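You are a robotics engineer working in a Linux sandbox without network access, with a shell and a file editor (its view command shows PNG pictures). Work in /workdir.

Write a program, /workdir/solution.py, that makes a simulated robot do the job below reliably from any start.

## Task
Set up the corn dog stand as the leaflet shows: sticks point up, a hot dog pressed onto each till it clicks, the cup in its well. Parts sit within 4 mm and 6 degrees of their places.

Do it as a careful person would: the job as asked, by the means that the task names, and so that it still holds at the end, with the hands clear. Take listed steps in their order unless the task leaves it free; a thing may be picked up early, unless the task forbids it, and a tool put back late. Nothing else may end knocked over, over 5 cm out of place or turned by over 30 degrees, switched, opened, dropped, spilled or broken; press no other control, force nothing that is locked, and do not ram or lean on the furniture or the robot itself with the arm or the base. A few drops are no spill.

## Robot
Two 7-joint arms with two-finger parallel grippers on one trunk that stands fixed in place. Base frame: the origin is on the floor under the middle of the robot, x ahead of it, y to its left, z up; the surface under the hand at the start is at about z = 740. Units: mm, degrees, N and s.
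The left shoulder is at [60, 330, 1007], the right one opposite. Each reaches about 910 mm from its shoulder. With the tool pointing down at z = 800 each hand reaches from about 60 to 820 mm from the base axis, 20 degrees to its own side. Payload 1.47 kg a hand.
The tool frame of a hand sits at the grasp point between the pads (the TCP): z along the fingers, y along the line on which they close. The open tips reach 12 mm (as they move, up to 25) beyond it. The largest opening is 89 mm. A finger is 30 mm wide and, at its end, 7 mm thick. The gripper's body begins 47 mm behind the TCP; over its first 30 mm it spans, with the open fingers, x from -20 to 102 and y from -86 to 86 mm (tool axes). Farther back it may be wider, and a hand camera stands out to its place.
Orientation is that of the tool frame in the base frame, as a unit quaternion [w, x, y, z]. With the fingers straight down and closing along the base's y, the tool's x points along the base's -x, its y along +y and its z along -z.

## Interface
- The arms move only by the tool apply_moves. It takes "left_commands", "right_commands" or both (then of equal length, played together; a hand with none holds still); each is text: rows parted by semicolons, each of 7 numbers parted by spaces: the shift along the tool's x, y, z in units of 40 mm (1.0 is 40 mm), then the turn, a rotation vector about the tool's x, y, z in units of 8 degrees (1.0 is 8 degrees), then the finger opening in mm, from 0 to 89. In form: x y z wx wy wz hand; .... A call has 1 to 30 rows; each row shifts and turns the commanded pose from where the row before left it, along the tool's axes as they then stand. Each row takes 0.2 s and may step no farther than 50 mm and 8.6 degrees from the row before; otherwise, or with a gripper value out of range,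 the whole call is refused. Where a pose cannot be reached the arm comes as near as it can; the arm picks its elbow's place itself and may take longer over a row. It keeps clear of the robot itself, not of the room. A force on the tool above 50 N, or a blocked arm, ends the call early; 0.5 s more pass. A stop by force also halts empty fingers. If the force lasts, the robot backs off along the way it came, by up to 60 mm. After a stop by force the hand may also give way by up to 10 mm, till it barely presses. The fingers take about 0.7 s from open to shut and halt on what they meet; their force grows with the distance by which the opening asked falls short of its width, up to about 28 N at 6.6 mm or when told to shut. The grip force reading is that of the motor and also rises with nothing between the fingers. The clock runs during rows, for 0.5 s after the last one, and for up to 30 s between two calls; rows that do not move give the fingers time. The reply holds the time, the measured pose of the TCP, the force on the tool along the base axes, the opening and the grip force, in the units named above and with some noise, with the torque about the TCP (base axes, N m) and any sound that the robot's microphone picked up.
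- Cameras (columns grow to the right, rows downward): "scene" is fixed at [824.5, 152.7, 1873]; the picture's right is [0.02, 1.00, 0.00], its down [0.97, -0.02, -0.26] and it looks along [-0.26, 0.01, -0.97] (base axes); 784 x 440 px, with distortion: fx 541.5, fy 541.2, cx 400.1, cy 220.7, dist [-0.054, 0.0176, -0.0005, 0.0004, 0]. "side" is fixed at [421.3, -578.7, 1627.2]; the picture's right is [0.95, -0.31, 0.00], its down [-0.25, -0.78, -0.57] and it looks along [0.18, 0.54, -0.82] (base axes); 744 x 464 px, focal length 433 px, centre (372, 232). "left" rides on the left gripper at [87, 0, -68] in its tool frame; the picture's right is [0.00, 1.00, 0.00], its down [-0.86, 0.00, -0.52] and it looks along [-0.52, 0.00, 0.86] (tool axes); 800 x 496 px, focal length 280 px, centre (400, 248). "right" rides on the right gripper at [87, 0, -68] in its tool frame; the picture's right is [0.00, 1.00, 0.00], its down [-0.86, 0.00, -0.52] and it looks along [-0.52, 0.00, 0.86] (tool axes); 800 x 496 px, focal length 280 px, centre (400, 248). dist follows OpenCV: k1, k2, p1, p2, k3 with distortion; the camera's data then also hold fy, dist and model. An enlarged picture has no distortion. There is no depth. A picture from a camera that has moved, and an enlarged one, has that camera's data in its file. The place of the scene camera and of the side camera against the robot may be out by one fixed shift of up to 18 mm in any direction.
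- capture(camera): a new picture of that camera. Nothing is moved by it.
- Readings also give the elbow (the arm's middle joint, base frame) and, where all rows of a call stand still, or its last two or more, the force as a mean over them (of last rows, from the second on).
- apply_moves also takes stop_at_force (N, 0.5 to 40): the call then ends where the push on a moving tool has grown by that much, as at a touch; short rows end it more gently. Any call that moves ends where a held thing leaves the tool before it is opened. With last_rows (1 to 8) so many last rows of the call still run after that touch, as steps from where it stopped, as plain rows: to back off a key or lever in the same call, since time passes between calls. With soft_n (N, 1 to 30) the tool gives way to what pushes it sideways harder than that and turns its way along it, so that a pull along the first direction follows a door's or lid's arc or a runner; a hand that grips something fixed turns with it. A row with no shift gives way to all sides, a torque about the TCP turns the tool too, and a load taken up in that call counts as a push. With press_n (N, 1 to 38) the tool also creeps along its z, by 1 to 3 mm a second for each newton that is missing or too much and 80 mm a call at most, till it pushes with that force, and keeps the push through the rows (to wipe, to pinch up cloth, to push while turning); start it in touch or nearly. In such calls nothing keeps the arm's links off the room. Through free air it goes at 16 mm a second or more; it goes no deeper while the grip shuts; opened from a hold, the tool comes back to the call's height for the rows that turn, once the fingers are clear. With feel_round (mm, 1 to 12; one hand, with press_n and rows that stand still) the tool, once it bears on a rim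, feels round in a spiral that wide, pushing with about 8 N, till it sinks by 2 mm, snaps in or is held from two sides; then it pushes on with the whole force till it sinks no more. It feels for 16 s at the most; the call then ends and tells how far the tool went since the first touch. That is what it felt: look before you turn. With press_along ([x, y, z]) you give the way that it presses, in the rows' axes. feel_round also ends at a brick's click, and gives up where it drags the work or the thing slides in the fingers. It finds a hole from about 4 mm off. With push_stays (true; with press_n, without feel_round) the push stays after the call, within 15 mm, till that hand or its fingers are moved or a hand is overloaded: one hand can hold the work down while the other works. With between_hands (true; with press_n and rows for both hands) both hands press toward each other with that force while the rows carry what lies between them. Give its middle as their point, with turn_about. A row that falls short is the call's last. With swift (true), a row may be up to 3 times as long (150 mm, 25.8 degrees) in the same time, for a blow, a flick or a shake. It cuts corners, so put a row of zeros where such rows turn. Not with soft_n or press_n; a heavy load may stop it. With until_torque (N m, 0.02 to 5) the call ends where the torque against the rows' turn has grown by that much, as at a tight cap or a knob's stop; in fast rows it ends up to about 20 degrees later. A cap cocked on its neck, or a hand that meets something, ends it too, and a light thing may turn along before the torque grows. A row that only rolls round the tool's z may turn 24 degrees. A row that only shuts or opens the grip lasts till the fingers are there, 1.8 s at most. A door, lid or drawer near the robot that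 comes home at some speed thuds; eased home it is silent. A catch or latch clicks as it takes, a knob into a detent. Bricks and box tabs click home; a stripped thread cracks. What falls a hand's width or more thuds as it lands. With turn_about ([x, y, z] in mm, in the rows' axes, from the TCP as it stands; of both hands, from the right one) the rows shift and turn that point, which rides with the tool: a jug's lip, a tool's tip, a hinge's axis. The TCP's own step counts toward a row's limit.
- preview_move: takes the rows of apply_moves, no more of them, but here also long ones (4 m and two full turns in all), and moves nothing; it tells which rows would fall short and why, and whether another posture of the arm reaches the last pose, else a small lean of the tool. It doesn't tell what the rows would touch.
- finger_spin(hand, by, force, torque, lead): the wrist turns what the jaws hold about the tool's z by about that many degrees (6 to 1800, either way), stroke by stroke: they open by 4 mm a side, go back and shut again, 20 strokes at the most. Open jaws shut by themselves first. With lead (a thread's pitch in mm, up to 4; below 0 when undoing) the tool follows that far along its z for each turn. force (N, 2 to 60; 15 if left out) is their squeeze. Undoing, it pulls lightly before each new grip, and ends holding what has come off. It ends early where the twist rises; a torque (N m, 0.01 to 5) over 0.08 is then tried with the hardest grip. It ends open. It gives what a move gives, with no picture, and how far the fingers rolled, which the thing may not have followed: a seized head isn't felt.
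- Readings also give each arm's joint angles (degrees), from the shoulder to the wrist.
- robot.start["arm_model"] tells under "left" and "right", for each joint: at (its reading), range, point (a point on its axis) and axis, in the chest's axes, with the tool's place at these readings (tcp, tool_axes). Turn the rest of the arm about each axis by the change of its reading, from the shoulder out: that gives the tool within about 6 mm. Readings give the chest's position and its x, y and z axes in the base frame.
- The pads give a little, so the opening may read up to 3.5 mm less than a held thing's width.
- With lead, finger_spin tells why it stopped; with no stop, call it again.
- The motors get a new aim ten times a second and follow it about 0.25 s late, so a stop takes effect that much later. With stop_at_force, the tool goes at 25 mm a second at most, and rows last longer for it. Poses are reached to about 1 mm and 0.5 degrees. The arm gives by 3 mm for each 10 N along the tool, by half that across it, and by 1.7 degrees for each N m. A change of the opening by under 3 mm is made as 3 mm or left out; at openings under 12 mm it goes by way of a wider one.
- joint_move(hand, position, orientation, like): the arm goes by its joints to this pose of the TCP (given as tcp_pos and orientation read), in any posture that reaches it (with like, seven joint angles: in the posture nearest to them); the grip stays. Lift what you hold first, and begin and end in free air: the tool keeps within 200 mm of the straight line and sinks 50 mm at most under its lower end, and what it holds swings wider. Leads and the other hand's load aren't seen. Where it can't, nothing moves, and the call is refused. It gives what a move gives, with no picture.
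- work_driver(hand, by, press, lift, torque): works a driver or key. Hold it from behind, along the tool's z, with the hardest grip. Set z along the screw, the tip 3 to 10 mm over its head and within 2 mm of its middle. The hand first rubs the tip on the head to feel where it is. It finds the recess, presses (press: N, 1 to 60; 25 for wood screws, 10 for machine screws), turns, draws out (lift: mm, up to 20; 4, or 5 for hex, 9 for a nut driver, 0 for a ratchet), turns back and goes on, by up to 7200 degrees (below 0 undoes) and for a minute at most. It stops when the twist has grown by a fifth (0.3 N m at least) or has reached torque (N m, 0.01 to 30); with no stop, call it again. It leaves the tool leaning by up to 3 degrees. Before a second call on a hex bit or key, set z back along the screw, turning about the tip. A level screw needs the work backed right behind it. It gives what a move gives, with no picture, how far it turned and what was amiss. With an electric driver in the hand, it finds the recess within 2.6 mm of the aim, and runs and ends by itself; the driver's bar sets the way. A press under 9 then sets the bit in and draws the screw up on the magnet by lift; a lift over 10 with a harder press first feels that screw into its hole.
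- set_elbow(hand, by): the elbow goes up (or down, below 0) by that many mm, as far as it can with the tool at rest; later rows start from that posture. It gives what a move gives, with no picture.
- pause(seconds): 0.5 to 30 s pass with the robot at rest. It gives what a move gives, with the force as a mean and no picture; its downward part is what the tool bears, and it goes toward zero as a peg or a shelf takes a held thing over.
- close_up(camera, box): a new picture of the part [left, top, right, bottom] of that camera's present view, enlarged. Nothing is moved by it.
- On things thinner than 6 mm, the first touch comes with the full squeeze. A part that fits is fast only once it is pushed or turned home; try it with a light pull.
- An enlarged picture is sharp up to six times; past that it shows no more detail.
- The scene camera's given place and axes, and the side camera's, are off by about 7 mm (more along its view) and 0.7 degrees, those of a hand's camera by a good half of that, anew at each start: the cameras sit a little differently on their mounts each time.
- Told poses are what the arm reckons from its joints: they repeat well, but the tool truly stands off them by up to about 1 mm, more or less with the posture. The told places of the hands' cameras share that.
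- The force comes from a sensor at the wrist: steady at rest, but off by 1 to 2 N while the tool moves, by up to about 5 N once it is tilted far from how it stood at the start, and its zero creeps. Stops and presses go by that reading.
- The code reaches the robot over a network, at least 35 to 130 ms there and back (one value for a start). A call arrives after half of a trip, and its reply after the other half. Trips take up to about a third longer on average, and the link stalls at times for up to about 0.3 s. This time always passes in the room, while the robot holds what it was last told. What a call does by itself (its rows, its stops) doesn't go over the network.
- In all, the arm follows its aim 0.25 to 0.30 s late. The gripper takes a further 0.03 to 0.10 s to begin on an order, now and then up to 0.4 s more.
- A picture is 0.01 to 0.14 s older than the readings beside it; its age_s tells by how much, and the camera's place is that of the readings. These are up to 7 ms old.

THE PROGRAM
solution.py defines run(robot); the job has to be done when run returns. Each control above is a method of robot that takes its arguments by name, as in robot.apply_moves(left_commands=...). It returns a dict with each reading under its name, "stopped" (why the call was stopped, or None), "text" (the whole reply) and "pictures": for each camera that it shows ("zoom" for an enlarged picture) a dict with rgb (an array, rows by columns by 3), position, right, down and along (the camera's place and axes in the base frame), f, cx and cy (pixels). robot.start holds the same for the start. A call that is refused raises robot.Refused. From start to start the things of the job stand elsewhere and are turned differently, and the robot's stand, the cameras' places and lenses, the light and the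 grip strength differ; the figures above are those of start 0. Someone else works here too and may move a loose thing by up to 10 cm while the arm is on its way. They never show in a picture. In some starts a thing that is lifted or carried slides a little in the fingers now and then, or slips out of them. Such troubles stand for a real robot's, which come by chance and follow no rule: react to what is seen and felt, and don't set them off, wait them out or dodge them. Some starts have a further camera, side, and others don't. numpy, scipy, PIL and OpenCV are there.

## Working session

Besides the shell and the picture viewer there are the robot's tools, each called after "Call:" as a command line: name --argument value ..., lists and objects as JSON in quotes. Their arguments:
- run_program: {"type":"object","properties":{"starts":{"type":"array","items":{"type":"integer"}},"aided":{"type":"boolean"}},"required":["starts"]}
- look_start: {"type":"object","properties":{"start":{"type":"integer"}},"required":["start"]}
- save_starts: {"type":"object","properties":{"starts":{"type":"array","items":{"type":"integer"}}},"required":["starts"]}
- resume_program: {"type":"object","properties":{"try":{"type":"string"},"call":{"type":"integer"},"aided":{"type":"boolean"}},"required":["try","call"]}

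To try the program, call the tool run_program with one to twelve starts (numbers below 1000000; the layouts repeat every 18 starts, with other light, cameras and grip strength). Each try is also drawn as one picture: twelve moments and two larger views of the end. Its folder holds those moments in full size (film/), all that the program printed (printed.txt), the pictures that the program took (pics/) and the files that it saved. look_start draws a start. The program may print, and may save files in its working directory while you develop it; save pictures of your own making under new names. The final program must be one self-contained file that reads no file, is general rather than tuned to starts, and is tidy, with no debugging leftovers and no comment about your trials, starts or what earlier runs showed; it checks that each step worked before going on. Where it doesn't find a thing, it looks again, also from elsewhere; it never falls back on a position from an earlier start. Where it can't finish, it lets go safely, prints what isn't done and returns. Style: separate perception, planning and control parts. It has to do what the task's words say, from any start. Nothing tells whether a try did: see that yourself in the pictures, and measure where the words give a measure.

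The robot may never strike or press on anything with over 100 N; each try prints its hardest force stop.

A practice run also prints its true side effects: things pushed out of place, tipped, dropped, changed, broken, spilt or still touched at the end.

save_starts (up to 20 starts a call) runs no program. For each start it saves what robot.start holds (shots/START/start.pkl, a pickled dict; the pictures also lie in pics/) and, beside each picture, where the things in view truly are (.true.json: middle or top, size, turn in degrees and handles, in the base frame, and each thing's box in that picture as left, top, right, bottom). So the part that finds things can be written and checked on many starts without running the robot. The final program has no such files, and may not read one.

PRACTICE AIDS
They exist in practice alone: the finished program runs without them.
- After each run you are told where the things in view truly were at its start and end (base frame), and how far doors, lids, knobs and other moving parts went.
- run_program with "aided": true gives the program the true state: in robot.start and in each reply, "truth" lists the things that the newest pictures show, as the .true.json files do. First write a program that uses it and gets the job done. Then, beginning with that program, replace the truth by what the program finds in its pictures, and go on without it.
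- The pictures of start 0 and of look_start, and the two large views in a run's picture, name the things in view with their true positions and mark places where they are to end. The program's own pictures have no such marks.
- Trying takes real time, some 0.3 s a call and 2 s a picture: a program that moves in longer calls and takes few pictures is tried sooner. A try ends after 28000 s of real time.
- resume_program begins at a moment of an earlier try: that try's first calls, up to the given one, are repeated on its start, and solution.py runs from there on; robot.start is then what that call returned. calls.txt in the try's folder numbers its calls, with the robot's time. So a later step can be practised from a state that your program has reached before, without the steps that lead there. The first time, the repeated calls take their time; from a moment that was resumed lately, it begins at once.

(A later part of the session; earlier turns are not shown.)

```bash
cd /workdir && cat src/b_see2.py
```

```text
# ---- finding things anywhere on the table, by their colours and shapes ----------------

# Middle and half range of brightness, red against green, and blue against both, all as
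# logarithms and taken against the table's own.
WOOD = ((0.60, -0.08, -0.07), (0.42, 0.19, 0.19))
PALE_WOOD = ((0.70, -0.14, 0.02), (0.50, 0.19, 0.25))
BLUE = ((0.10, -0.60, 0.85), (0.70, 0.38, 0.45))
WHITE = ((0.70, -0.19, 0.25), (0.58, 0.16, 0.17))
RED = ((-0.15, 0.48, -0.45), (0.70, 0.28, 0.40))
GREY = ((0.00, -0.22, 0.30), (1.40, 0.15, 0.20))
COLOUR_OF = {STICK: PALE_WOOD, HOT_DOG: RED}

CELL = 2.0
TABLE_GRID = np.stack(np.meshgrid(np.arange(260.0, 1060.0, CELL), np.arange(-660.0, 660.0, CELL),
                                  indexing="ij"), -1)


def at_height(places, z):
    return np.concatenate([places, np.full_like(places[..., :1], z)], -1)


def likeness(view, colour, table_z):
    """For each pixel, how well it has this colour: 0 to 1."""
    red, green, blue = cv2.split(np.log(cv2.GaussianBlur(view.rgb, (0, 0), 0.6) + 8.0))
    tints = cv2.merge([(red + green + blue) / 3, red - green, blue - (red + green) / 2])
    table = at_height(TABLE_GRID[70:280:4, 100:-100:4].reshape(-1, 2), table_z)
    table_tint = np.median(sample(tints, view.project(table[view.sees(table)])), 0)
    off = ((tints - table_tint - np.float32(colour[0])) / np.float32(colour[1])) ** 2
    return np.exp(-(off * off).sum(2))


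class TopView:
    """A picture of one value per pixel, laid onto a level plane over the table."""

    BORDER = 150        # cells; templates reach no farther

    def __init__(self, view, image, z):
        laid = sample(image * view.open, view.project(at_height(TABLE_GRID, z)))
        self.cells = np.pad(laid, self.BORDER)

    def mean(self, template, yaw=0.0):
        """For each place, the mean value at the template's points, with it laid there at this yaw."""
        rows, columns = TABLE_GRID.shape[:2]
        offsets = np.rint(template @ turn(UP * yaw)[:2, :2].T / CELL).astype(int) + self.BORDER
        total = np.zeros((rows, columns), np.float32)
        for i, j in offsets:
            total += self.cells[i:i + rows, j:j + columns]
        return total / len(offsets)


def lattice(xs, ys):
    return np.array([(x, y) for x in xs for y in ys], float)


def frame_points(length, width, along=8, across=3):
    """Points round a rectangle."""
    x, y = length / 2, width / 2
    return np.vstack([lattice(np.linspace(-x, x, along), (-y, y)),
                      lattice((-x, x), np.linspace(-y, y, across + 2)[1:-1])])


def best_places(score_at, yaws, count=1, footprint=(60.0, 60.0)):
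    """The highest peaks of score_at(yaw) over places and yaws, as (score, x, y, yaw), best first."""
    best = np.full(TABLE_GRID.shape[:2], -np.inf, np.float32)
    best_yaw = np.zeros_like(best)
    for yaw in yaws:
        score = score_at(yaw)
        best_yaw[score > best] = yaw
        best = np.maximum(best, score)
    peaks = []
    for _ in range(count):
        cell = np.unravel_index(best.argmax(), best.shape)
        peaks.append((float(best[cell]), *TABLE_GRID[cell], float(best_yaw[cell])))
        offsets = (TABLE_GRID - TABLE_GRID[cell]) @ turn(UP * best_yaw[cell])[:2, :2]
        best[(np.abs(offsets) < footprint).all(2)] = -np.inf
    return peaks


def find_block(view, table_z):
    """The block's pose, or None."""
    length, width, height = BLOCK_SIZE
    z = table_z + height
    wood = TopView(view, likeness(view, WOOD, table_z), z)
    inside, outside = frame_points(length - 14, width - 14), frame_points(length + 50, width + 50)
    (score, x, y, yaw), = best_places(lambda yaw: wood.mean(inside, yaw) - wood.mean(outside, yaw),
                                      np.radians(np.arange(0, 180, 3)))
    if score < 0.5:
        return None
    fits = []
    for guess in (flat_pose(x, y, z, yaw), flat_pose(x, y, z, yaw + np.pi)):
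        fit = fit_outline([view], lambda values, _: block_outline(slid(guess, values), view.pose.p, []),
                          [8, 8, 12, 0.05], (6, 3, 2))
        fits.append((fit.merit(), slid(guess, fit.values * [1, 1, 0, 1])))
    return max(fits, key=lambda fit: fit[0])[1]


def find_tray(view, tray, table_z):
    """The tray's pose, or None."""
    colours = {STICK_REST: (BLUE,), RIBBED_BOARD: (WHITE, RED)}[tray]
    own = TopView(view, sum(likeness(view, colour, table_z) for colour in colours).clip(0, 1),
                  table_z + tray.plate)
    inside = frame_points(tray.length - 12, tray.width - 12, 12, 4)
    outside = frame_points(tray.length + 36, tray.width + 36, 12, 4)
    (score, x, y, yaw), = best_places(lambda yaw: own.mean(inside, yaw) - own.mean(outside, yaw),
                                      np.radians(np.arange(0, 180, 3)))
    return flat_pose(x, y, table_z, yaw) if score > 0.5 else None


def find_leaflet(view, table_z):
    """The leaflet's pose, or None. It faces the robot and leans away from it."""
    white = likeness(view, WHITE, table_z)
    strips = []
    for share, sign in ((-0.07, -1), (0.06, 1), (0.5, 1), (0.94, 1), (1.07, -1)):
        x, y = share * LEAFLET_DEPTH, LEAFLET_WIDTH / 2
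        layer = TopView(view, white, table_z + share * LEAFLET_HEIGHT)
        strips.append((layer, lattice([x], np.linspace(12 - y, y - 12, 8)), sign / (2.5 + sign / 2)))
        if sign > 0:
            strips += [(layer, lattice([x], (12 - y, y - 12)), 0.2), (layer, lattice([x], (-y - 14, y + 14)), -0.2)]
    (score, x, y, yaw), = best_places(
        lambda yaw: sum(weight * layer.mean(points, yaw) for layer, points, weight in strips),
        np.radians(np.arange(-45, 46, 3)))
    return flat_pose(x, y, table_z, yaw) if score > 0.6 else None


def find_rods(view, kind, table_z, z, count=9):
    """Sticks or hot dogs that lie at about this height, as (score, part); either end may be the foot."""
    top = TopView(view, likeness(view, COLOUR_OF[kind], table_z), z)
    half, flank = kind.length / 2, kind.radius + 5.0
    stretches = [np.linspace(6 - half, -4, 7), np.linspace(4, half - 6, 7)]
    beyond = np.array([-14.0, -7.0, 7.0, 14.0]) + [-half, -half, half, half]
    core = (-0.6 * kind.radius, 0.6 * kind.radius) if kind is HOT_DOG else (0.0,)

    def ridge(xs, yaw):
        flanks = [top.mean(lattice(xs, [y]), yaw) for y in (-flank, flank)]
        return top.mean(lattice(xs, core), yaw) - np.maximum(*flanks)

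    def score_at(yaw):
        return np.minimum(*(ridge(xs, yaw) for xs in stretches)) - 0.6 * ridge(beyond, yaw).clip(0)

    peaks = best_places(score_at, np.radians(np.arange(0, 180, 2)), count, (half, kind.radius + 7.0))
    return [(score, Part(kind, np.array([x, y, z]) - half * heading(yaw), heading(yaw)))
            for score, x, y, yaw in peaks if score > 0.15]


def find_cups(view, table_z, count=3):
    """Where the standing cup may be, as (score, part): its mouth is a disc of plain grey."""
    grey = likeness(view, GREY, table_z)
    dark_grey = grey * (1 - likeness(view, WHITE, table_z))
    plain, dark = (TopView(view, image, table_z + CUP.length) for image in (grey, dark_grey))
    disc = np.vstack([radius * circle(count) for radius, count in ((8, 4), (17, 10), (25, 16))])
    score = (0.5 * plain.mean(disc) + 0.5 * dark.mean(25 * circle(24))
             - 0.7 * dark.mean(37 * circle(24)) - 0.3 * plain.mean(37 * circle(24)))
    return [(score, Part(CUP, np.array([x, y, table_z]), UP))
            for score, x, y, _ in best_places(lambda _: score, [0.0], count, (40.0, 40.0)) if score > 0.25]
```

```bash
cd /workdir && cat src/b_see3.py
```

```text
# ---- measuring things whose place is roughly known ------------------------------------

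def seen_through(view, correction):
    """How things seem moved in this view if its camera truly stands off by this correction."""
    return view.pose @ correction.inverse() @ view.pose.inverse()


def calibrate_on_fingers(views, mount, opening):
    """Where a hand's camera sits, all but a turn about the fingertips, and the support for that."""
    views, fingers = [view.posed(mount) for view in views], finger_outline(opening)
    for view in views:
        view.open = np.ones_like(view.open)

    def fit_from(start, views, reaches):
        return fit_outline(views, lambda values, view: fingers.moved(seen_through(view, nudge(values))),
                           [6, 6, 10, 0.001, 0.001, 0.008], reaches, start)

    starts = itertools.product((-5, 0, 5), (-4, 4), (-7, 7), [0], [0], [0])
    rough = max((fit_from(start, views[:2], (10, 6, 3, 2)) for start in starts), key=Fit.merit)
    fit = fit_from(rough.values, views, (3, 2, 2))
    return mount @ nudge(fit.values), fit.support()


def calibrate_on_block(views, mount, block, height_spread):
    """From views of the block out of different postures: the mount with that turn, the block, the support."""
    fingertips = Pose(mount.to_local([0.0, 0.0, 5.0]), np.eye(3))

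    def correction(values):
        return fingertips @ nudge([0.0, 0.0, 0.0, *values[4:6], 0.0]) @ fingertips.inverse()

    def outline_of(values, view):
        seen = slid(block, values).shifted(values[6:].reshape(-1, 3)[views.index(view)])
        return block_outline(seen_through(view, correction(values)) @ seen, view.pose.p, HOLES)

    spread = [10, 10, height_spread, 0.05, 0.01, 0.01] + [ARM_ERROR] * 3 * len(views)
    fit = fit_outline(views, outline_of, spread, (14, 8, 4, 2, 2))
    return mount @ correction(fit.values), slid(block, fit.values), fit.support()


def calibrate_fixed_camera(view, seen_block, scene):
    """The true pose of a fixed camera, to which the block, now measured, seemed to be at seen_block."""
    view = view.posed(view.pose.shifted(scene.block.p - seen_block.p))
    outline = Outline.join(block_outline(scene.block, view.pose.p, []),
                           *(tray_outline(tray, pose, False) for tray, pose in scene.trays.items()))
    fit = fit_outline([view], lambda values, _: outline.moved(seen_through(view, nudge(values))),
                      [15, 15, 15, 0.012, 0.012, 0.012], (5, 3, 2, 2))
    return view.pose @ nudge(fit.values)


def measure_block(view, block, holes):
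    """The block's pose, as reckoned by the arm that looks, and the share of its edges that are seen there."""
    fit = fit_outline([view], lambda values, _: block_outline(slid(block, values), view.pose.p, holes),
                      [3.0, 3.0, ARM_ERROR, 0.015], (8, 4, 2, 2))
    return slid(block, fit.values), fit.support()


def measure_tray(view, tray, pose):
    starts = [[x, y, 0.0, 0.0] for x in (-5.0, 5.0) for y in (-5.0, 0.0, 5.0)]
    fit = max((fit_outline([view], lambda values, _: tray_outline(tray, slid(pose, values), tray is STICK_REST),
                           [8, 8, 0.1, 0.05], (6, 4, 2, 2), start) for start in starts), key=Fit.merit)
    return slid(pose, fit.values)


def part_outline(part, eye, floor=-np.inf):
    """What shows of a part above the floor: both sides, its foot, and its head or rim."""
    sides = side_outline(part, eye, np.linspace(3.0, part.kind.length - 3.0, 37))
    if part.kind is CUP:
        head = ring_outline(np.zeros(3), CUP_MOUTH, 60).moved(Pose(part.head, axes_from(part.axis, [1, 0.1, 0])))
    else:
        head = end_outline(part, eye, 1)
    outline = Outline.join(sides, end_outline(part, eye, -1), head)
    outline.shown = outline.points[:, 2] > floor
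    return outline


SIDES, ENDS, FOOT, HEAD = slice(0, 74), slice(74, None), slice(74, 85), slice(85, None)   # of those points


class PartFitter:
    """Fits a part to views by six values: shifts across it, sideways and along it, turns about the
    first two of these ways (at the pivot, a distance from its foot), and a change of its girth."""

    def __init__(self, views, part, pivot=None, across=(0.3, 0.1, 1.0), floor=-np.inf):
        self.views, self.part, self.floor = views, part, floor
        pivot = part.kind.length / 2 if pivot is None else pivot
        self.frame = Pose(part.at(pivot), axes_from(part.axis, across))

    def part_at(self, values):
        part = self.part.moved(self.frame @ nudge([*values[:5], 0.0]) @ self.frame.inverse())
        return Part(part.kind, part.foot, part.axis, part.girth + values[5])

    def outline_at(self, values, view):
        return part_outline(self.part_at(values), view.pose.p, self.floor)

    def fit(self, spread, reaches, starts=(None,)):
        """The part and its fit; of several starts, the one that ends best."""
        fit = max((fit_outline(self.views, self.outline_at, spread, reaches, start) for start in starts),
                  key=Fit.merit)
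        return self.part_at(fit.values), fit

    def likeliest(self, guesses, count, reach=3.0):
        """The guesses with the most outline points that have an edge within reach."""
        def evidence(values):
            total = 0.0
            for view in self.views:
                pixels, normals, seen = in_picture(view, self.outline_at(values, view))
                contrast = nearest_edges(view, pixels, normals, reach)[1]
                total += (np.clip(contrast / EDGE_CONTRAST - 1.0, -1.0, 1.0) * seen).sum()
            return total

        return sorted(guesses, key=evidence, reverse=True)[:count]


def guesses_round(centres, **steps):
    """All ways of adding the steps, given by the names of a part's six values, to the centres."""
    names = ("across", "sideways", "along", "swing", "tilt", "girth")
    grid = np.array(list(itertools.product(*(steps.get(name, [0.0]) for name in names))))
    return [np.asarray(centre) + offset for centre in centres for offset in grid]


def fitter_in_hand(views, part, tool):
    """A fitter for a part that may have slid along the pads and turned between them."""
    return PartFitter(views, part, (tool.p - part.foot) @ part.axis, np.cross(tool.R[:, 1], part.axis))


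def check_in_hand(view, part, tool):
    """The held part as the hand's own camera shows it, and whether it sits where it was thought to."""
    fitter, spread = fitter_in_hand([view], part, tool), np.array([0.5, 1.0, 1.5, 0.004, 0.004, 0.05])
    centred = fitter.fit(spread * [0.01, 1, 0.01, 1, 0.01, 1], (4, 2))[1].values
    starts = fitter.likeliest(guesses_round([centred], along=np.arange(-6.0, 6.1, 0.75)), 2, 1.5)
    found, fit = fitter.fit(spread, (2, 2), starts)
    moved = np.abs(view.project([found.foot, found.head]) - view.project([part.foot, part.head]))[:, 1].max()
    return found, moved < 2.5 and min(fit.support(SIDES), fit.support(ENDS)) > 0.6


def measure_in_hand(own_view, side_view, part, tool):
    """The held part after it has slid or turned, or None."""
    both = fitter_in_hand([own_view, side_view], part, tool)
    starts = fitter_in_hand([side_view], part, tool).likeliest(
        guesses_round([np.zeros(6)], across=np.arange(-15.0, 15.1, 2.5), tilt=np.radians(np.arange(-44, 45, 2))), 5)
    starts = both.likeliest(guesses_round(starts, along=np.arange(-30.0, 30.1, 2.0)), 6)
    found, fit = both.fit([8.0, 1.0, 15.0, 0.005, 0.4, 0.05], (4, 3, 2, 2), starts)
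    return found if fit.support() > 0.55 else None


def fit_lying(view, rod, within):
    fitter = PartFitter([view], rod, across=UP)
    starts = fitter.likeliest(guesses_round([np.zeros(6)], sideways=np.arange(-3.0, 3.1, 1.5),
                                            swing=np.radians([-2, 0, 2])), 2)
    starts = [fitter.fit([0.3, 3.0, 0.01, 0.03, 0.003, 0.03], (4, 2), starts)[1].values]
    starts = fitter.likeliest(guesses_round(starts, along=np.arange(-within, within + 0.1, 1.0)), 3, 2.0)
    return fitter.fit([0.3, 3.0, within, 0.03, 0.003, 0.03], (3, 2, 2), starts)


def measure_lying(view, rod, within):
    """The stick or hot dog that lies at this guess's height and within so many mm of it, or None."""
    found, fit = fit_lying(view, rod, within)
    return found if fit.support(SIDES) > 0.7 and fit.support(ENDS) > 0.45 else None


def measure_stray(views, rod):
    """The stick or hot dog that lies at any height and slant where the first view shows this guess, or None."""
    fits = []
    for guess in (rod, rod.reversed()):
        fitter = PartFitter(views, guess, across=views[0].pose.p - guess.middle)
        starts = fitter.likeliest(guesses_round([np.zeros(6)], across=np.arange(-30.0, 45.0, 3.0),
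                                                tilt=np.radians(np.arange(-24, 25, 3))), 4)
        starts = fitter.likeliest(guesses_round(starts, along=np.arange(-20.0, 20.1, 2.0)), 4)
        fits.append(fitter.fit([20.0, 4.0, 10.0, 0.05, 0.2, 0.03], (4, 3, 2, 2), starts))
    found, fit = max(fits, key=lambda pair: pair[1].merit())
    return found if fit.support(SIDES) > 0.65 and fit.support(ENDS) > 0.45 else None


def foot_evidence(view, rod):
    """Above 1 if the rod's foot is plainly its blunt or bored end, below -1 if its head is."""
    if rod.kind is STICK:
        return (fit_lying(view, rod, 12.0)[1].merit() - fit_lying(view, rod.reversed(), 12.0)[1].merit()) / 12
    return (bore_evidence(view, rod) - bore_evidence(view, rod.reversed())) / 0.15


def bore_evidence(view, hot_dog):
    """Above 0 if the foot shows a dark bore, below 0 if it faces the camera and shows none."""
    spokes = circle(12) @ axes_from(hot_dog.axis, [0.3, 0.1, 1.0])[:, :2].T
    bore, skin = (hot_dog.at(depth) + radius * spokes for depth, radius in ((0.0, 2.0), (1.5, 7.5)))
    if unit(view.pose.p - hot_dog.foot) @ hot_dog.axis > -0.5 or not view.sees(skin).all():
        return 0.0
    bore, skin = (np.median(sample(view.rgb[..., 0], view.project(ring))) for ring in (bore, skin))
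    return float(0.65 - bore / max(skin, 1.0))


def measure_standing(views, part, block):
    """The stick, or the hot dog on it, that leans a little about its hole; None if it isn't there."""
    top = block.p[2]
    fitter = PartFitter(views, part, top - HOLE_DEPTH / 2 - part.foot[2], level(views[0].pose.R[:, 2]), top + 1)
    leans = np.linspace(-0.045, 0.045, 7)
    starts = fitter.likeliest(guesses_round([np.zeros(6)], swing=leans, tilt=leans), 3)
    found, fit = fitter.fit([0.5, 0.5, 0.3 if part.kind is STICK else 1.0, 0.025, 0.025, 0.03], (4, 3, 2, 2), starts)
    return found if fit.support(SIDES) > 0.58 and fit.support(ENDS) > 0.55 else None


def measure_cup(views, cup, within):
    """The upright cup that stands within so many mm of this guess, or None."""
    fitter, steps = PartFitter(views, cup), np.arange(-within, within + 0.1, 2.5)
    starts = fitter.likeliest(guesses_round([np.zeros(6)], across=steps, sideways=steps), 3)
    found, fit = fitter.fit([within, within, 0.5, 0.002, 0.002, 0.001], (4, 3, 2, 2), starts)
    return found if fit.support(HEAD) > 0.55 else None
```

```bash
cd /workdir && cat src/c_plan.py src/d_plan2.py
```

```text
# ======================================================================================
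# Planning: arm model, clearance, grasps and paths
# ======================================================================================

JOINT_MARGIN = np.radians(7.0)
TRANSIT_CLEARANCE = 14.0
ARM_STRETCH = 725.0


class ArmModel:
    """Forward and inverse kinematics of one arm, for many postures at once."""

    def __init__(self, model, chest):
        self.reference = np.radians(model["at"])
        self.low, self.high = np.radians(np.array(model["range"], float)).T
        self.points = chest.to_base(model["point"])
        self.axes = unit(np.array(model["axis"], float) @ chest.R.T)
        tool_axes = Rotation.from_matrix(np.array(model["tool_axes"], float).T).as_matrix()
        self.tool = chest @ Pose(np.array(model["tcp"], float), tool_axes)
        self.skew = np.cross(np.eye(3), self.axes[:, None, :])
        self._tabulate_postures()

    def _tabulate_postures(self):
        low = np.maximum(self.low, np.radians([-110, -40, -110, 35, -170, -90, -170]))
        high = np.minimum(self.high, np.radians([110, 95, 110, 165, 170, 150, 170]))
        postures = np.random.default_rng(0).uniform(low, high, (60000, 7))
        tcp, axes, joints, _ = self.forward(postures)
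        useful = (tcp[:, 0] > 200) & (tcp[:, 2] > 650) & (axes[:, 2, 2] < 0.2) & (joints[:, 3, 2] > 1030)
        self.table = postures[useful]
        self.table_keys = self._keys(tcp[useful], axes[useful])

    @staticmethod
    def _keys(tcp, axes):
        wrist = tcp - 240.0 * axes[:, :, 2]
        return np.hstack([wrist / 250.0, axes[:, :, 2], 0.6 * axes[:, :, 0]])

    def forward(self, postures):
        """TCP, tool axes, and a point and the direction of each joint's axis."""
        change = np.atleast_2d(postures) - self.reference
        count = len(change)
        axes, shift = np.tile(np.eye(3), (count, 1, 1)), np.zeros((count, 3))
        points, directions = np.empty((count, 7, 3)), np.empty((count, 7, 3))
        for j, skew in enumerate(self.skew):
            points[:, j] = axes @ self.points[j] + shift
            directions[:, j] = axes @ self.axes[j]
            angle = change[:, j, None, None]
            axes = axes @ (np.eye(3) + np.sin(angle) * skew + (1 - np.cos(angle)) * (skew @ skew))
            shift = points[:, j] - axes @ self.points[j]
        return axes @ self.tool.p + shift, axes @ self.tool.R, points, directions

    def pose(self, posture):
        tcp, axes, _, _ = self.forward(posture)
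        return Pose(tcp[0], axes[0])

    def solve(self, tcp, axes, seeds, rounds=25, margin=JOINT_MARGIN):
        """Postures near the seeds that reach the poses, and which of them truly do."""
        low, high = self.low + margin, self.high - margin
        postures = np.clip(np.atleast_2d(seeds), low, high)
        for remaining in range(rounds, -1, -1):
            at, now, points, directions = self.forward(postures)
            twist = Rotation.from_matrix(axes @ now.transpose(0, 2, 1)).as_rotvec()
            error = np.hstack([(tcp - at) / 250.0, twist])
            size = (error ** 2).sum(1)
            if remaining == 0 or size.max() < 1e-8:
                return postures, size < 1e-5
            jacobian = np.concatenate([np.cross(directions, at[:, None] - points) / 250.0, directions], 2)
            step = self._damped_step(jacobian, error, size)
            stuck = ((postures <= low) & (step < 0)) | ((postures >= high) & (step > 0))
            if stuck.any():
                step = self._damped_step(jacobian * ~stuck[:, :, None], error, size)
            step *= 0.5 / np.maximum(np.abs(step).max(1, keepdims=True), 0.5)
            postures = np.clip(postures + step, low, high)

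    @staticmethod
    def _damped_step(jacobian, error, size):
        normal = jacobian.transpose(0, 2, 1) @ jacobian + (1e-4 + 0.05 * size)[:, None, None] * np.eye(6)
        return (jacobian @ np.linalg.solve(normal, error[:, :, None]))[:, :, 0]

    def may_reach(self, pose):
        """A quick test: is the flange near enough to the shoulder?"""
        return np.linalg.norm(pose.p - 150.0 * pose.R[:, 2] - self.points[0]) < ARM_STRETCH

    def seeds(self, pose, count):
        distance = ((self.table_keys - self._keys(pose.p[None], pose.R[None])) ** 2).sum(1)
        return self.table[np.argpartition(distance, count)[:count]]

    def strain(self, postures):
        """How awkward postures are: near a joint's end, stretched, wrist straight or elbow low."""
        degrees = np.degrees(postures)
        room = np.degrees(np.minimum(postures - self.low, self.high - postures))
        elbow_z = self.forward(postures)[2][:, 3, 2]
        return ((np.clip(22 - room, 0, None) ** 2).sum(1) / 250
                + np.clip(52 - degrees[:, 3], 0, None) ** 2 / 150
                + np.clip(25 - np.abs(degrees[:, 5]), 0, None) ** 2 / 300
                + np.clip(1200 - elbow_z, 0, None) ** 2 / 15000
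                + np.clip(-degrees[:, 1] - 20, 0, None) ** 2 / 1000)

    def link_balls(self, postures):
        """Balls that cover the arm from the shoulder to the wrist: centres and radii."""
        _, axes, points, directions = self.forward(postures)
        shoulder, elbow, wrist = points[:, 1], points[:, 3], points[:, 5]
        forearm = directions[:, 4] * np.sign(((elbow - wrist) * directions[:, 4]).sum(1))[:, None]
        centres = [shoulder - 200 * UP, shoulder - 100 * UP, shoulder, (shoulder + points[:, 2]) / 2,
                   points[:, 2], elbow]
        centres += [wrist + distance * forearm for distance in (300, 230, 160, 90, 0)]
        centres.append(points[:, 6] - 85 * axes[:, :, 2])
        return np.stack(centres, 1), np.array([70, 70, 90, 80, 75, 85, 62, 58, 58, 72, 72, 56], float)


def hand_balls(opening):
    """Balls that cover the gripper, in the tool frame; those of the bulky parts are generous."""
    tip, half = finger_reach(opening), opening / 2
    balls = []
    for side in (-1, 1):
        balls += [(x, side * (half + 3.5), tip - back, 3.5)
                  for x in (-11.5, -4, 4, 11.5) for back in (3.5, 10, 18, 27, 36)]
        balls += [(x, side * (half + 9.5), tip - back, 4.0) for x in (-4.5, 4.5) for back in (12, 20, 28, 36)]
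        knuckle = np.array([half + 10, tip - 49])
        corner = np.array([half + 45 - 0.11 * opening, tip - 67 - 0.17 * opening])
        balls += [(x, side * y, z, 8.5) for x in (-6, 6) for y, z in np.linspace(knuckle, corner, 5)]
    balls += [(x, y, -62, 21) for x in (-5, 11) for y in (-36, -18, 0, 18, 36)]
    balls += [(0, y, -90, 34) for y in (-27, 0, 27)]
    balls += [(0, y, z, 42) for y in (-16, 16) for z in (-120, -150)]
    balls += [(0, 0, z, 48) for z in (-185, -220)]
    balls += [(-45, y, z, 19) for y in (-6, 6) for z in (-88, -112)]
    balls += [(91, 0, -81, 27), (68, 0, -101, 13), (50, 0, -112, 13)]
    balls = np.array(balls, float)
    return balls[:, :3], balls[:, 3]


def part_balls(part):
    kind = part.kind
    inset = kind.radius * (0.3 if kind is CUP else 1.0)
    count = int(kind.length / max(kind.radius, 8.0)) + 1
    return part.at(np.linspace(inset, kind.length - inset, count)), np.full(count, kind.radius)


class Obstacles:
    """The table and what stands on it, as solids with a distance to any point."""

    def __init__(self, scene, without=()):
        self.table_z, self.doubt = scene.table_z, scene.doubt
        self.parts = [part for part in scene.parts() if not any(part is other for other in without)]
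        self.boxes = []
        if scene.block:
            self._add_box(scene.block, (0, 0, -BLOCK_SIZE[2] / 2), BLOCK_SIZE)
        for tray, pose in scene.trays.items():
            self._add_box(pose, (0, 0, tray.plate / 2), (tray.length, tray.width, tray.plate))
            for side in (-1, 1):
                self._add_box(pose, (0, side * tray.rail_offset, tray.rail_top / 2),
                              (tray.length, RAIL_WIDTH, tray.rail_top))
        if scene.leaflet:
            self._add_box(leaflet_face(scene.leaflet), (85, 0, 0), (200, LEAFLET_WIDTH + 30, LEAFLET_SLANT + 30))

    def _add_box(self, pose, centre, size):
        self.boxes.append((Pose(pose.to_base(centre), pose.R), np.array(size) / 2))

    def clearance(self, centres, radii):
        """For each set of balls (the last two axes of centres), its least gap to anything."""
        flat = centres.reshape(-1, 3)
        sizes = np.broadcast_to(radii, centres.shape[:-1]).ravel()
        gap = flat[:, 2] - self.table_z
        low = np.flatnonzero(gap - sizes < 340.0)
        gap[low] = np.minimum(gap[low], self.distances(flat[low])) - self.doubt
        return (gap - sizes).reshape(centres.shape[:-1]).min(-1)

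    def distances(self, points):
        """From each point to the nearest thing on the table."""
        nearest = np.full(len(points), np.inf)
        for pose, half in self.boxes:
            nearest = np.minimum(nearest, self._outside(np.abs(pose.to_local(points)) - half))
        for part in self.parts:
            offset = points - part.middle
            along = offset @ part.axis
            across = np.sqrt(np.maximum((offset ** 2).sum(1) - along ** 2, 0.0))
            beyond = np.column_stack([across - part.kind.radius, np.abs(along) - part.kind.length / 2])
            nearest = np.minimum(nearest, self._outside(beyond))
        return nearest

    @staticmethod
    def _outside(beyond):
        return np.sqrt((np.maximum(beyond, 0.0) ** 2).sum(1)) + np.minimum(beyond.max(1), 0.0)

    def hand_clearance(self, poses, opening, load=None):
        """The least gap of the gripper, and of the part that it holds, at each pose."""
        centres, radii = loaded_hand_balls(opening, load)
        return self.clearance(np.stack([pose.to_base(centres) for pose in poses]), radii)


def loaded_hand_balls(opening, load):
    balls = [hand_balls(opening)] + ([part_balls(load)] if load else [])
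    return np.vstack([b[0] for b in balls]), np.concatenate([b[1] for b in balls])


# In the order of preference: how far the fingers lean toward a part's foot (degrees), and how far
# from its foot they hold it.
LEANS = {STICK: (40, 32, 47, 24, 16, 9), HOT_DOG: (40, 32, 47, 24, 16, 9), CUP: (60, 70, 50, 40, 80, 30, 20, 90, 10)}
GRIP_DISTANCES = {STICK: (95, 85, 75), HOT_DOG: (72, 62, 80)}
ENGAGEMENT = {STICK: HOLE_DEPTH, HOT_DOG: STICK.length - HOLE_DEPTH - HOT_DOG_RISE, CUP: WELL_DEPTH}

VIEW_AXES = [turn(UP * yaw) @ turn([0.0, np.pi - tilt, 0.0]) @ turn(UP * roll)
             for tilt in np.radians([8, 22, 36, 50, 62, 74]) for yaw in np.radians(np.arange(0, 360, 20))
             for roll in np.radians(np.arange(0, 360, 45))]


@dataclass
class Stroke:
    """A run of straight tool moves, and the posture in which to begin it."""
    cost: float
    poses: list
    posture: np.ndarray
    load: Part = None       # the part in the tool frame


def grasp_pose(part, approach, lean, distance, depth):
    """The tool across the part, leaning so that its fingers and its camera face the part's foot.

    The part's axis crosses the tool's at that distance from the foot and that depth beyond the TCP.
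    """
    z_axis = np.cos(lean) * approach - np.sin(lean) * part.axis
    axes = axes_from(z_axis, -np.cos(lean) * part.axis - np.sin(lean) * approach)
    return Pose(part.at(distance) - depth * z_axis, axes)


def pose_for(load, goal, direction):
    """The tool pose that brings the held part to the goal, with the fingers facing that way."""
    in_tool = axes_from(load.axis, np.cross([0.0, 1.0, 0.0], load.axis))
    axes = axes_from(goal.axis, direction) @ in_tool.T
    return Pose(goal.foot - axes @ load.foot, axes)


def facing(tool):
    """The level way in which the fingers of a tool face that holds an upright part."""
    way = unit(np.cross(UP, tool.R[:, 1]))
    return way * np.sign(way @ (tool.R[:, 2] - tool.R[:, 0]))


def between(start, end, count):
    return [start.shifted(share * (end.p - start.p)) for share in np.linspace(0, 1, count)]


def shortfall(value, wanted):
    return np.clip(1.0 - np.asarray(value) / wanted, 0.0, None)


class Planner:
    """Chooses grasps, ways of setting a part in, and paths between them."""

    HOVER = 60.0            # from where a grasp is approached
    LIFT = 60.0
    BACK_OFF = 55.0

    def __init__(self, scene, models, posture_of):
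        self.scene, self.models, self.posture_of = scene, models, posture_of

    # ---- postures -----------------------------------------------------------------

    def _body_clearance(self, hand, postures, obstacles, opening=40.0, load=None):
        """The least gap of the arm to the room, and of arm and hand to the rest of the robot."""
        model, other = self.models[hand], HANDS[hand == "left"]
        links, link_radii = model.link_balls(postures)
        gap = obstacles.clearance(links[:, 3:], link_radii[3:])
        centres, radii = loaded_hand_balls(opening, load)
        bulky = (radii > 15) | (np.arange(len(radii)) % 6 == 0)
        centres, radii = centres[bulky], radii[bulky]
        tcp, axes, _, _ = model.forward(postures)
        gripper = tcp[:, None] + centres @ axes.transpose(0, 2, 1)
        their_links, their_radii = self.models[other].link_balls(self.posture_of(other))
        their_hand = self.models[other].pose(self.posture_of(other)).to_base([[0, 0, -30], [30, 0, -110]])
        theirs = np.vstack([their_links[0], their_hand])
        their_radii = np.append(their_radii, [90.0, 90.0])

        def gaps(a, a_radii, b, b_radii):
            distance = np.linalg.norm(a[:, :, None] - b[:, None], axis=3)
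            return (distance - a_radii[:, None] - b_radii).min((1, 2))

        moving, moving_radii = np.hstack([links[:, 3:], gripper]), np.append(link_radii[3:], radii)
        return np.minimum.reduce([gap, gaps(moving, moving_radii, theirs[None], their_radii),
                                  gaps(gripper, radii, links[:, :8], link_radii[:8]),
                                  gaps(links[:, 8:], link_radii[8:], links[:, :3], link_radii[:3])])

    def best_stroke(self, hand, options, obstacles, near=None, limit=24):
        """Of (cost, poses, load) options, the cheapest that the arm can follow; None if none."""
        model = self.models[hand]
        options = sorted((option for option in options if all(map(model.may_reach, option[1]))),
                         key=lambda option: option[0])
        near = self.posture_of(hand) if near is None else near
        best = None
        for first in range(0, len(options), limit):
            batch = options[first:first + limit]
            if best and best.cost <= batch[0][0] + 0.5:
                break
            seeds = np.stack([np.vstack([near, model.seeds(poses[0], 13)]) for _, poses, _ in batch])
            count = seeds.shape[1]
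            postures = seeds.reshape(-1, 7)
            worst, path = np.zeros(len(postures)), []
            for step in range(len(batch[0][1])):
                tcp = np.repeat([poses[step].p for _, poses, _ in batch], count, 0)
                axes = np.repeat([poses[step].R for _, poses, _ in batch], count, 0)
                postures, reached = model.solve(tcp, axes, postures, 10 if path else 25)
                reached &= self._body_clearance(hand, postures, obstacles) > 5.0
                if path:
                    reached &= np.abs(postures - path[-1]).max(1) < np.radians(45)
                worst = np.maximum(worst, np.where(reached, model.strain(postures), np.inf))
                path.append(postures)
            costs = (np.repeat([cost for cost, _, _ in batch], count) + worst
                     + 0.04 * ((path[0] - near) ** 2).sum(1))
            index = int(np.argmin(costs))
            if costs[index] < (best.cost if best else np.inf):
                _, poses, load = batch[index // count]
                best = Stroke(costs[index], poses, path[0][index], load)
        return best

    # ---- looking ------------------------------------------------------------------

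    def viewpoint(self, hand, mount, target, distance, cost_of):
        """A stroke to where the hand's camera sees the target; cost_of rates a pose of the camera."""
        to_tool, options = mount.inverse(), []
        for stretch, axes in itertools.product((1.0, 1.25), VIEW_AXES):
            camera = Pose(target - stretch * distance * (axes[:, 2] - 0.15 * axes[:, 1]), axes)
            tool = camera @ to_tool
            if self.models[hand].may_reach(tool):
                options.append((cost_of(camera) + 3.0 * (stretch - 1.0), [tool], None))
        options = sorted(options, key=lambda option: option[0])[:500]
        obstacles = Obstacles(self.scene)
        gaps = obstacles.hand_clearance([poses[0] for _, poses, _ in options], 89.0) if options else []
        return self.best_stroke(hand, [option for option, gap in zip(options, gaps) if gap > 35.0], obstacles)

    # ---- moving a part to its goal ------------------------------------------------

    def transfer(self, hand, part, goal):
        """The cheapest way to take the part so that it can be set down: (cost, stroke); None if none."""
        best = None
        for rank, lean in enumerate(np.radians(LEANS[part.kind])):
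            if best and best[0] < 0.25 * rank + 1.0:
                break
            options = self.cup_options(part, lean) if part.kind is CUP else self.take_options(part, lean)
            take = self.best_stroke(hand, options, Obstacles(self.scene))
            down = take and self.set_down(hand, take.load, goal, [part], take.posture)
            if down and (not best or 0.25 * rank + take.cost + down.cost < best[0]):
                best = (0.25 * rank + take.cost + down.cost, take)
        return best

    def set_down(self, hand, load, goal, without=(), near=None):
        """A stroke [above, down, away] that brings the held part to its goal.

        With no goal it brings it to a free place from which it is easily taken again.
        """
        obstacles = Obstacles(self.scene, without)
        if goal:
            options = self.seat_options(load, goal, obstacles)
        elif load.kind is CUP:
            options = [(cost + extra, poses, load) for extra, spot in self.free_spots(obstacles)
                       for cost, poses, _ in self.seat_options(load, Part(CUP, spot, UP), obstacles)]
        else:
            options = self.notch_options(load, obstacles)
        return self.best_stroke(hand, options, obstacles, near)

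    def regrip(self, hand, part, goal):
        """A stroke [away, seated] by which the hand gets hold of a mounted hot dog again."""
        obstacles, options = Obstacles(self.scene, without=[part]), []
        for rank, lean in enumerate(np.radians(LEANS[HOT_DOG][:4])):
            load = goal.moved(grasp_pose(goal, heading(0.0), lean, GRIP_DISTANCES[HOT_DOG][0], 14.0).inverse())
            options += [(cost + 0.25 * rank, [away, seated], load)
                        for cost, (_, seated, away), _ in self.seat_options(load, goal, obstacles)]
        return self.best_stroke(hand, options, obstacles)

    def take_options(self, part, lean):
        """Ways to take a lying part at this lean: (cost, [hover, grasp, lifted], load)."""
        obstacles, kind = Obstacles(self.scene, without=[part]), part.kind
        down = unit(part.axis * part.axis[2] - UP)
        side = np.cross(part.axis, down)
        tip = finger_reach(kind.opening)
        overlaps = np.array([13.5, 12.0, 10.5, 9.0, 7.5, 6.0, 4.5, 3.0, 1.8])
        corner = 15.0 * np.sin(lean) - 3.5 * (np.sin(lean) + np.cos(lean) - 1)
        depths = tip - (overlaps - corner) / np.cos(lean)
        options = []
        for roll in np.radians([0, -8, 8, -16, 16, -24, 24, -32, 32, -40, 40]):
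            approach = np.cos(roll) * down + np.sin(roll) * side
            for preference, distance in enumerate(GRIP_DISTANCES[kind]):
                poses = [grasp_pose(part, approach, lean, distance, depth) for depth in depths]
                gaps = obstacles.hand_clearance(poses, kind.opening)
                fitting = np.flatnonzero((gaps >= np.minimum(2.4, 0.35 * overlaps)) & (depths < tip + 1))
                if not len(fitting):
                    continue
                grasp, overlap = poses[fitting[0]], overlaps[fitting[0]]
                hover, lifted = grasp.shifted(-self.HOVER * approach), grasp.shifted(self.LIFT * UP)
                way_in = obstacles.hand_clearance(between(grasp, hover, 6), kind.opening)
                way_out = obstacles.hand_clearance(between(grasp, lifted, 6), 2 * kind.radius)
                if min(way_in.min(), way_out.min()) < min(way_in[0], 2.0) - 0.1:
                    continue
                room = min(way_in[3:].min(), way_out[3:].min())
                cost = (0.15 * preference + 3.0 * roll ** 2 + 5.0 * shortfall(overlap, 13.0) ** 2
                        + 3.0 * shortfall(room, 16.0))
                options.append((float(cost), [hover, grasp, lifted], part.moved(grasp.inverse())))
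        return options

    def cup_options(self, cup, lean):
        """Ways to take the standing cup near its rim."""
        obstacles, options = Obstacles(self.scene, without=[cup]), []
        for yaw in np.radians(np.arange(0, 360, 15)):
            grasp = grasp_pose(cup, heading(yaw), lean, CUP.length - 20.0, 2.0)
            hover, lifted = grasp.shifted(self.HOVER * UP), grasp.shifted(self.LIFT * UP)
            room = obstacles.hand_clearance(between(grasp, hover, 3), 89.0).min()
            if room > 4.0:
                cost = 3.0 * float(shortfall(room, 25.0))
                options.append((cost, [hover, grasp, lifted], cup.moved(grasp.inverse())))
        return options

    def seat_options(self, load, goal, obstacles):
        """Ways to lower the held part onto its goal: (cost, [above, seated, away], load)."""
        kind, options = load.kind, []
        for yaw in np.radians(np.arange(0, 360, 10)):
            direction = self.scene.block.R @ heading(yaw)
            seated = pose_for(load, goal, direction)
            above = seated.shifted((ENGAGEMENT[kind] + 20.0) * UP)
            out = UP if kind is CUP else unit(0.35 * UP - direction)
            away = seated.shifted(self.BACK_OFF * out)
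            room = min(obstacles.hand_clearance(between(seated, above, 4), 2 * kind.radius).min(),
                       obstacles.hand_clearance(between(seated, away, 4), kind.opening).min())
            if room > 1.5:
                hidden_by_row = kind is HOT_DOG and abs(np.sin(yaw)) < 0.3
                cost = 5.0 * shortfall(room, 7.0) ** 2 + 1.5 * shortfall(room, 22.0) + 0.7 * hidden_by_row
                options.append((float(cost), [above, seated, away], load))
        return options

    def free_spots(self, obstacles):
        """Places for the cup between the other things, near the robot's middle: (cost, place)."""
        scene = self.scene
        corners = [box_solid(pose, [tray.length, tray.width, 0.0]) for tray, pose in scene.trays.items()]
        corners += [box_solid(scene.block, BLOCK_SIZE), box_solid(scene.leaflet, [0.0, LEAFLET_WIDTH, 0.0])]
        surely_table = cv2.convexHull(np.vstack(corners)[:, :2].astype(np.float32))
        spots = []
        for spot in at_height(TABLE_GRID[::10, ::10].reshape(-1, 2), scene.table_z):
            if cv2.pointPolygonTest(surely_table, tuple(spot[:2]), True) > CUP.radius + 5.0:
                room = obstacles.distances(spot + np.outer([5.0, 70.0, 130.0], UP)).min()
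                if room > CUP.radius + 20.0:
                    cost = np.linalg.norm(spot[:2] - [520.0, 0.0]) / 150 + 2.0 * shortfall(room, 110.0)
                    spots.append((float(cost), spot))
        return sorted(spots, key=lambda spot: spot[0])[:4]

    def notch_options(self, load, obstacles):
        """Ways to lay the held rod into a free notch of its tray."""
        kind, tray = load.kind, TRAY_OF[load.kind]
        pose, options = self.scene.trays[tray], []
        for offset, way in itertools.product(NOTCH_OFFSETS, (1, -1)):
            middle, axis = pose.to_base([offset, 0.0, tray.part_height]), way * pose.R[:, 1]
            goal = Part(kind, middle - axis * kind.length / 2, axis)
            if any(np.linalg.norm(other.at(np.linspace(0, other.kind.length, 16))[:, None] - part_balls(goal)[0],
                                  axis=2).min() < 25.0 for other in obstacles.parts):
                continue
            for drop in (0.0, 3.0, 6.0, 10.0, 15.0):
                down = pose_for(load, goal, -UP).shifted(drop * UP)
                above = down.shifted(self.LIFT * UP)
                if obstacles.hand_clearance(between(down, above, 6), kind.opening).min() > 0.5:
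                    options.append((drop / 4, [above, down, above], load))
                    break
        return options

    # ---- paths --------------------------------------------------------------------

    def path(self, hand, goal, opening, load=None):
        """Postures through which the arm gets to the goal posture in the clear; None if none."""
        model, start = self.models[hand], self.posture_of(hand)
        obstacles = Obstacles(self.scene)
        nodes = [start, goal, *self._detours(model, start), *self._detours(model, goal)]
        nodes += self._detours(model, (start + goal) / 2)
        nodes = np.array(nodes)
        room = np.minimum(self._gaps(hand, nodes, obstacles, opening, load), TRANSIT_CLEARANCE + 4)
        usable = [i for i in range(len(nodes)) if i < 2 or room[i] > TRANSIT_CLEARANCE]
        lengths = np.linalg.norm(nodes[:, None] - nodes, axis=2) + 0.4
        routes = [[0, 1]] + [[0, i, 1] for i in usable[2:]]
        routes += [[0, i, j, 1] for i in usable[2:] for j in usable[2:] if i != j]
        routes.sort(key=lambda route: sum(lengths[i, j] for i, j in zip(route, route[1:])))
        verdicts = {}
        for route in routes:
            legs = list(zip(route, route[1:]))
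            if not all(verdicts.get(leg, True) for leg in legs):
                continue
            for i, j in legs:
                if (i, j) not in verdicts:
                    verdicts[i, j] = self._leg_is_clear(hand, nodes[i], nodes[j], room[i], room[j],
                                                        obstacles, opening, load)
                if not verdicts[i, j]:
                    break
            else:
                return [step for i, j in legs for step in self._short_legs(model, nodes[i], nodes[j], load)]
        return None

    @staticmethod
    def _detours(model, posture):
        """Postures that hold the tool higher, or drawn back, from where this one holds it."""
        pose = model.pose(posture)
        back, home = -pose.R[:, 2], unit((model.points[0] - pose.p) * [1, 1, 0])
        shifts = np.array([60 * UP, 130 * UP, 210 * UP, 300 * UP, 80 * back, 80 * back + 110 * UP,
                           120 * home + 120 * UP, 200 * home + 240 * UP])
        found, reached = model.solve(pose.p + shifts, pose.R, np.tile(posture, (len(shifts), 1)))
        return list(found[reached])

    def _gaps(self, hand, postures, obstacles, opening, load):
        tcp, axes, _, _ = self.models[hand].forward(postures)
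        poses = [Pose(p, R) for p, R in zip(tcp, axes)]
        return np.minimum(obstacles.hand_clearance(poses, opening, load),
                          self._body_clearance(hand, postures, obstacles, opening, load))

    def _leg_is_clear(self, hand, start, end, start_room, end_room, obstacles, opening, load):
        count = int(np.abs(end - start).sum() / np.radians(2.5)) + 4
        postures = np.linspace(start, end, count)
        tcp = self.models[hand].forward(postures)[0]
        from_start = np.linalg.norm(tcp - tcp[0], axis=1)
        from_end = np.linalg.norm(tcp - tcp[-1], axis=1)
        wanted = np.minimum.reduce([TRANSIT_CLEARANCE + 0.1 * np.minimum(from_start, from_end).clip(0, 150),
                                    start_room - 2 + 0.1 * from_start, end_room - 2 + 0.1 * from_end])
        return all((self._gaps(hand, postures[part], obstacles, opening, load) >= wanted[part]).all()
                   for part in (slice(None, None, 6), slice(None)))

    def _short_legs(self, model, start, end, load):
        """Split a leg until the tool keeps near the direct way, as a joint move asks."""
        tcp, axes, _, _ = model.forward(np.linspace(start, end, 21))
        bulge = np.linalg.norm(tcp - np.linspace(tcp[0], tcp[-1], 21), axis=1).max()
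        sag = min(tcp[0, 2], tcp[-1, 2]) - tcp[:, 2].min()
        turns = Rotation.from_matrix(axes[0].T @ axes)
        direct = Rotation.from_rotvec(np.linspace(np.zeros(3), turns[-1].as_rotvec(), 21))
        wobble = (direct.inv() * turns).magnitude().max()
        if bulge < 140.0 and sag < 30.0 and (load is None or wobble < np.radians(4.5)):
            return [end]
        middle = (start + end) / 2
        return self._short_legs(model, start, middle, load) + self._short_legs(model, middle, end, load)
```

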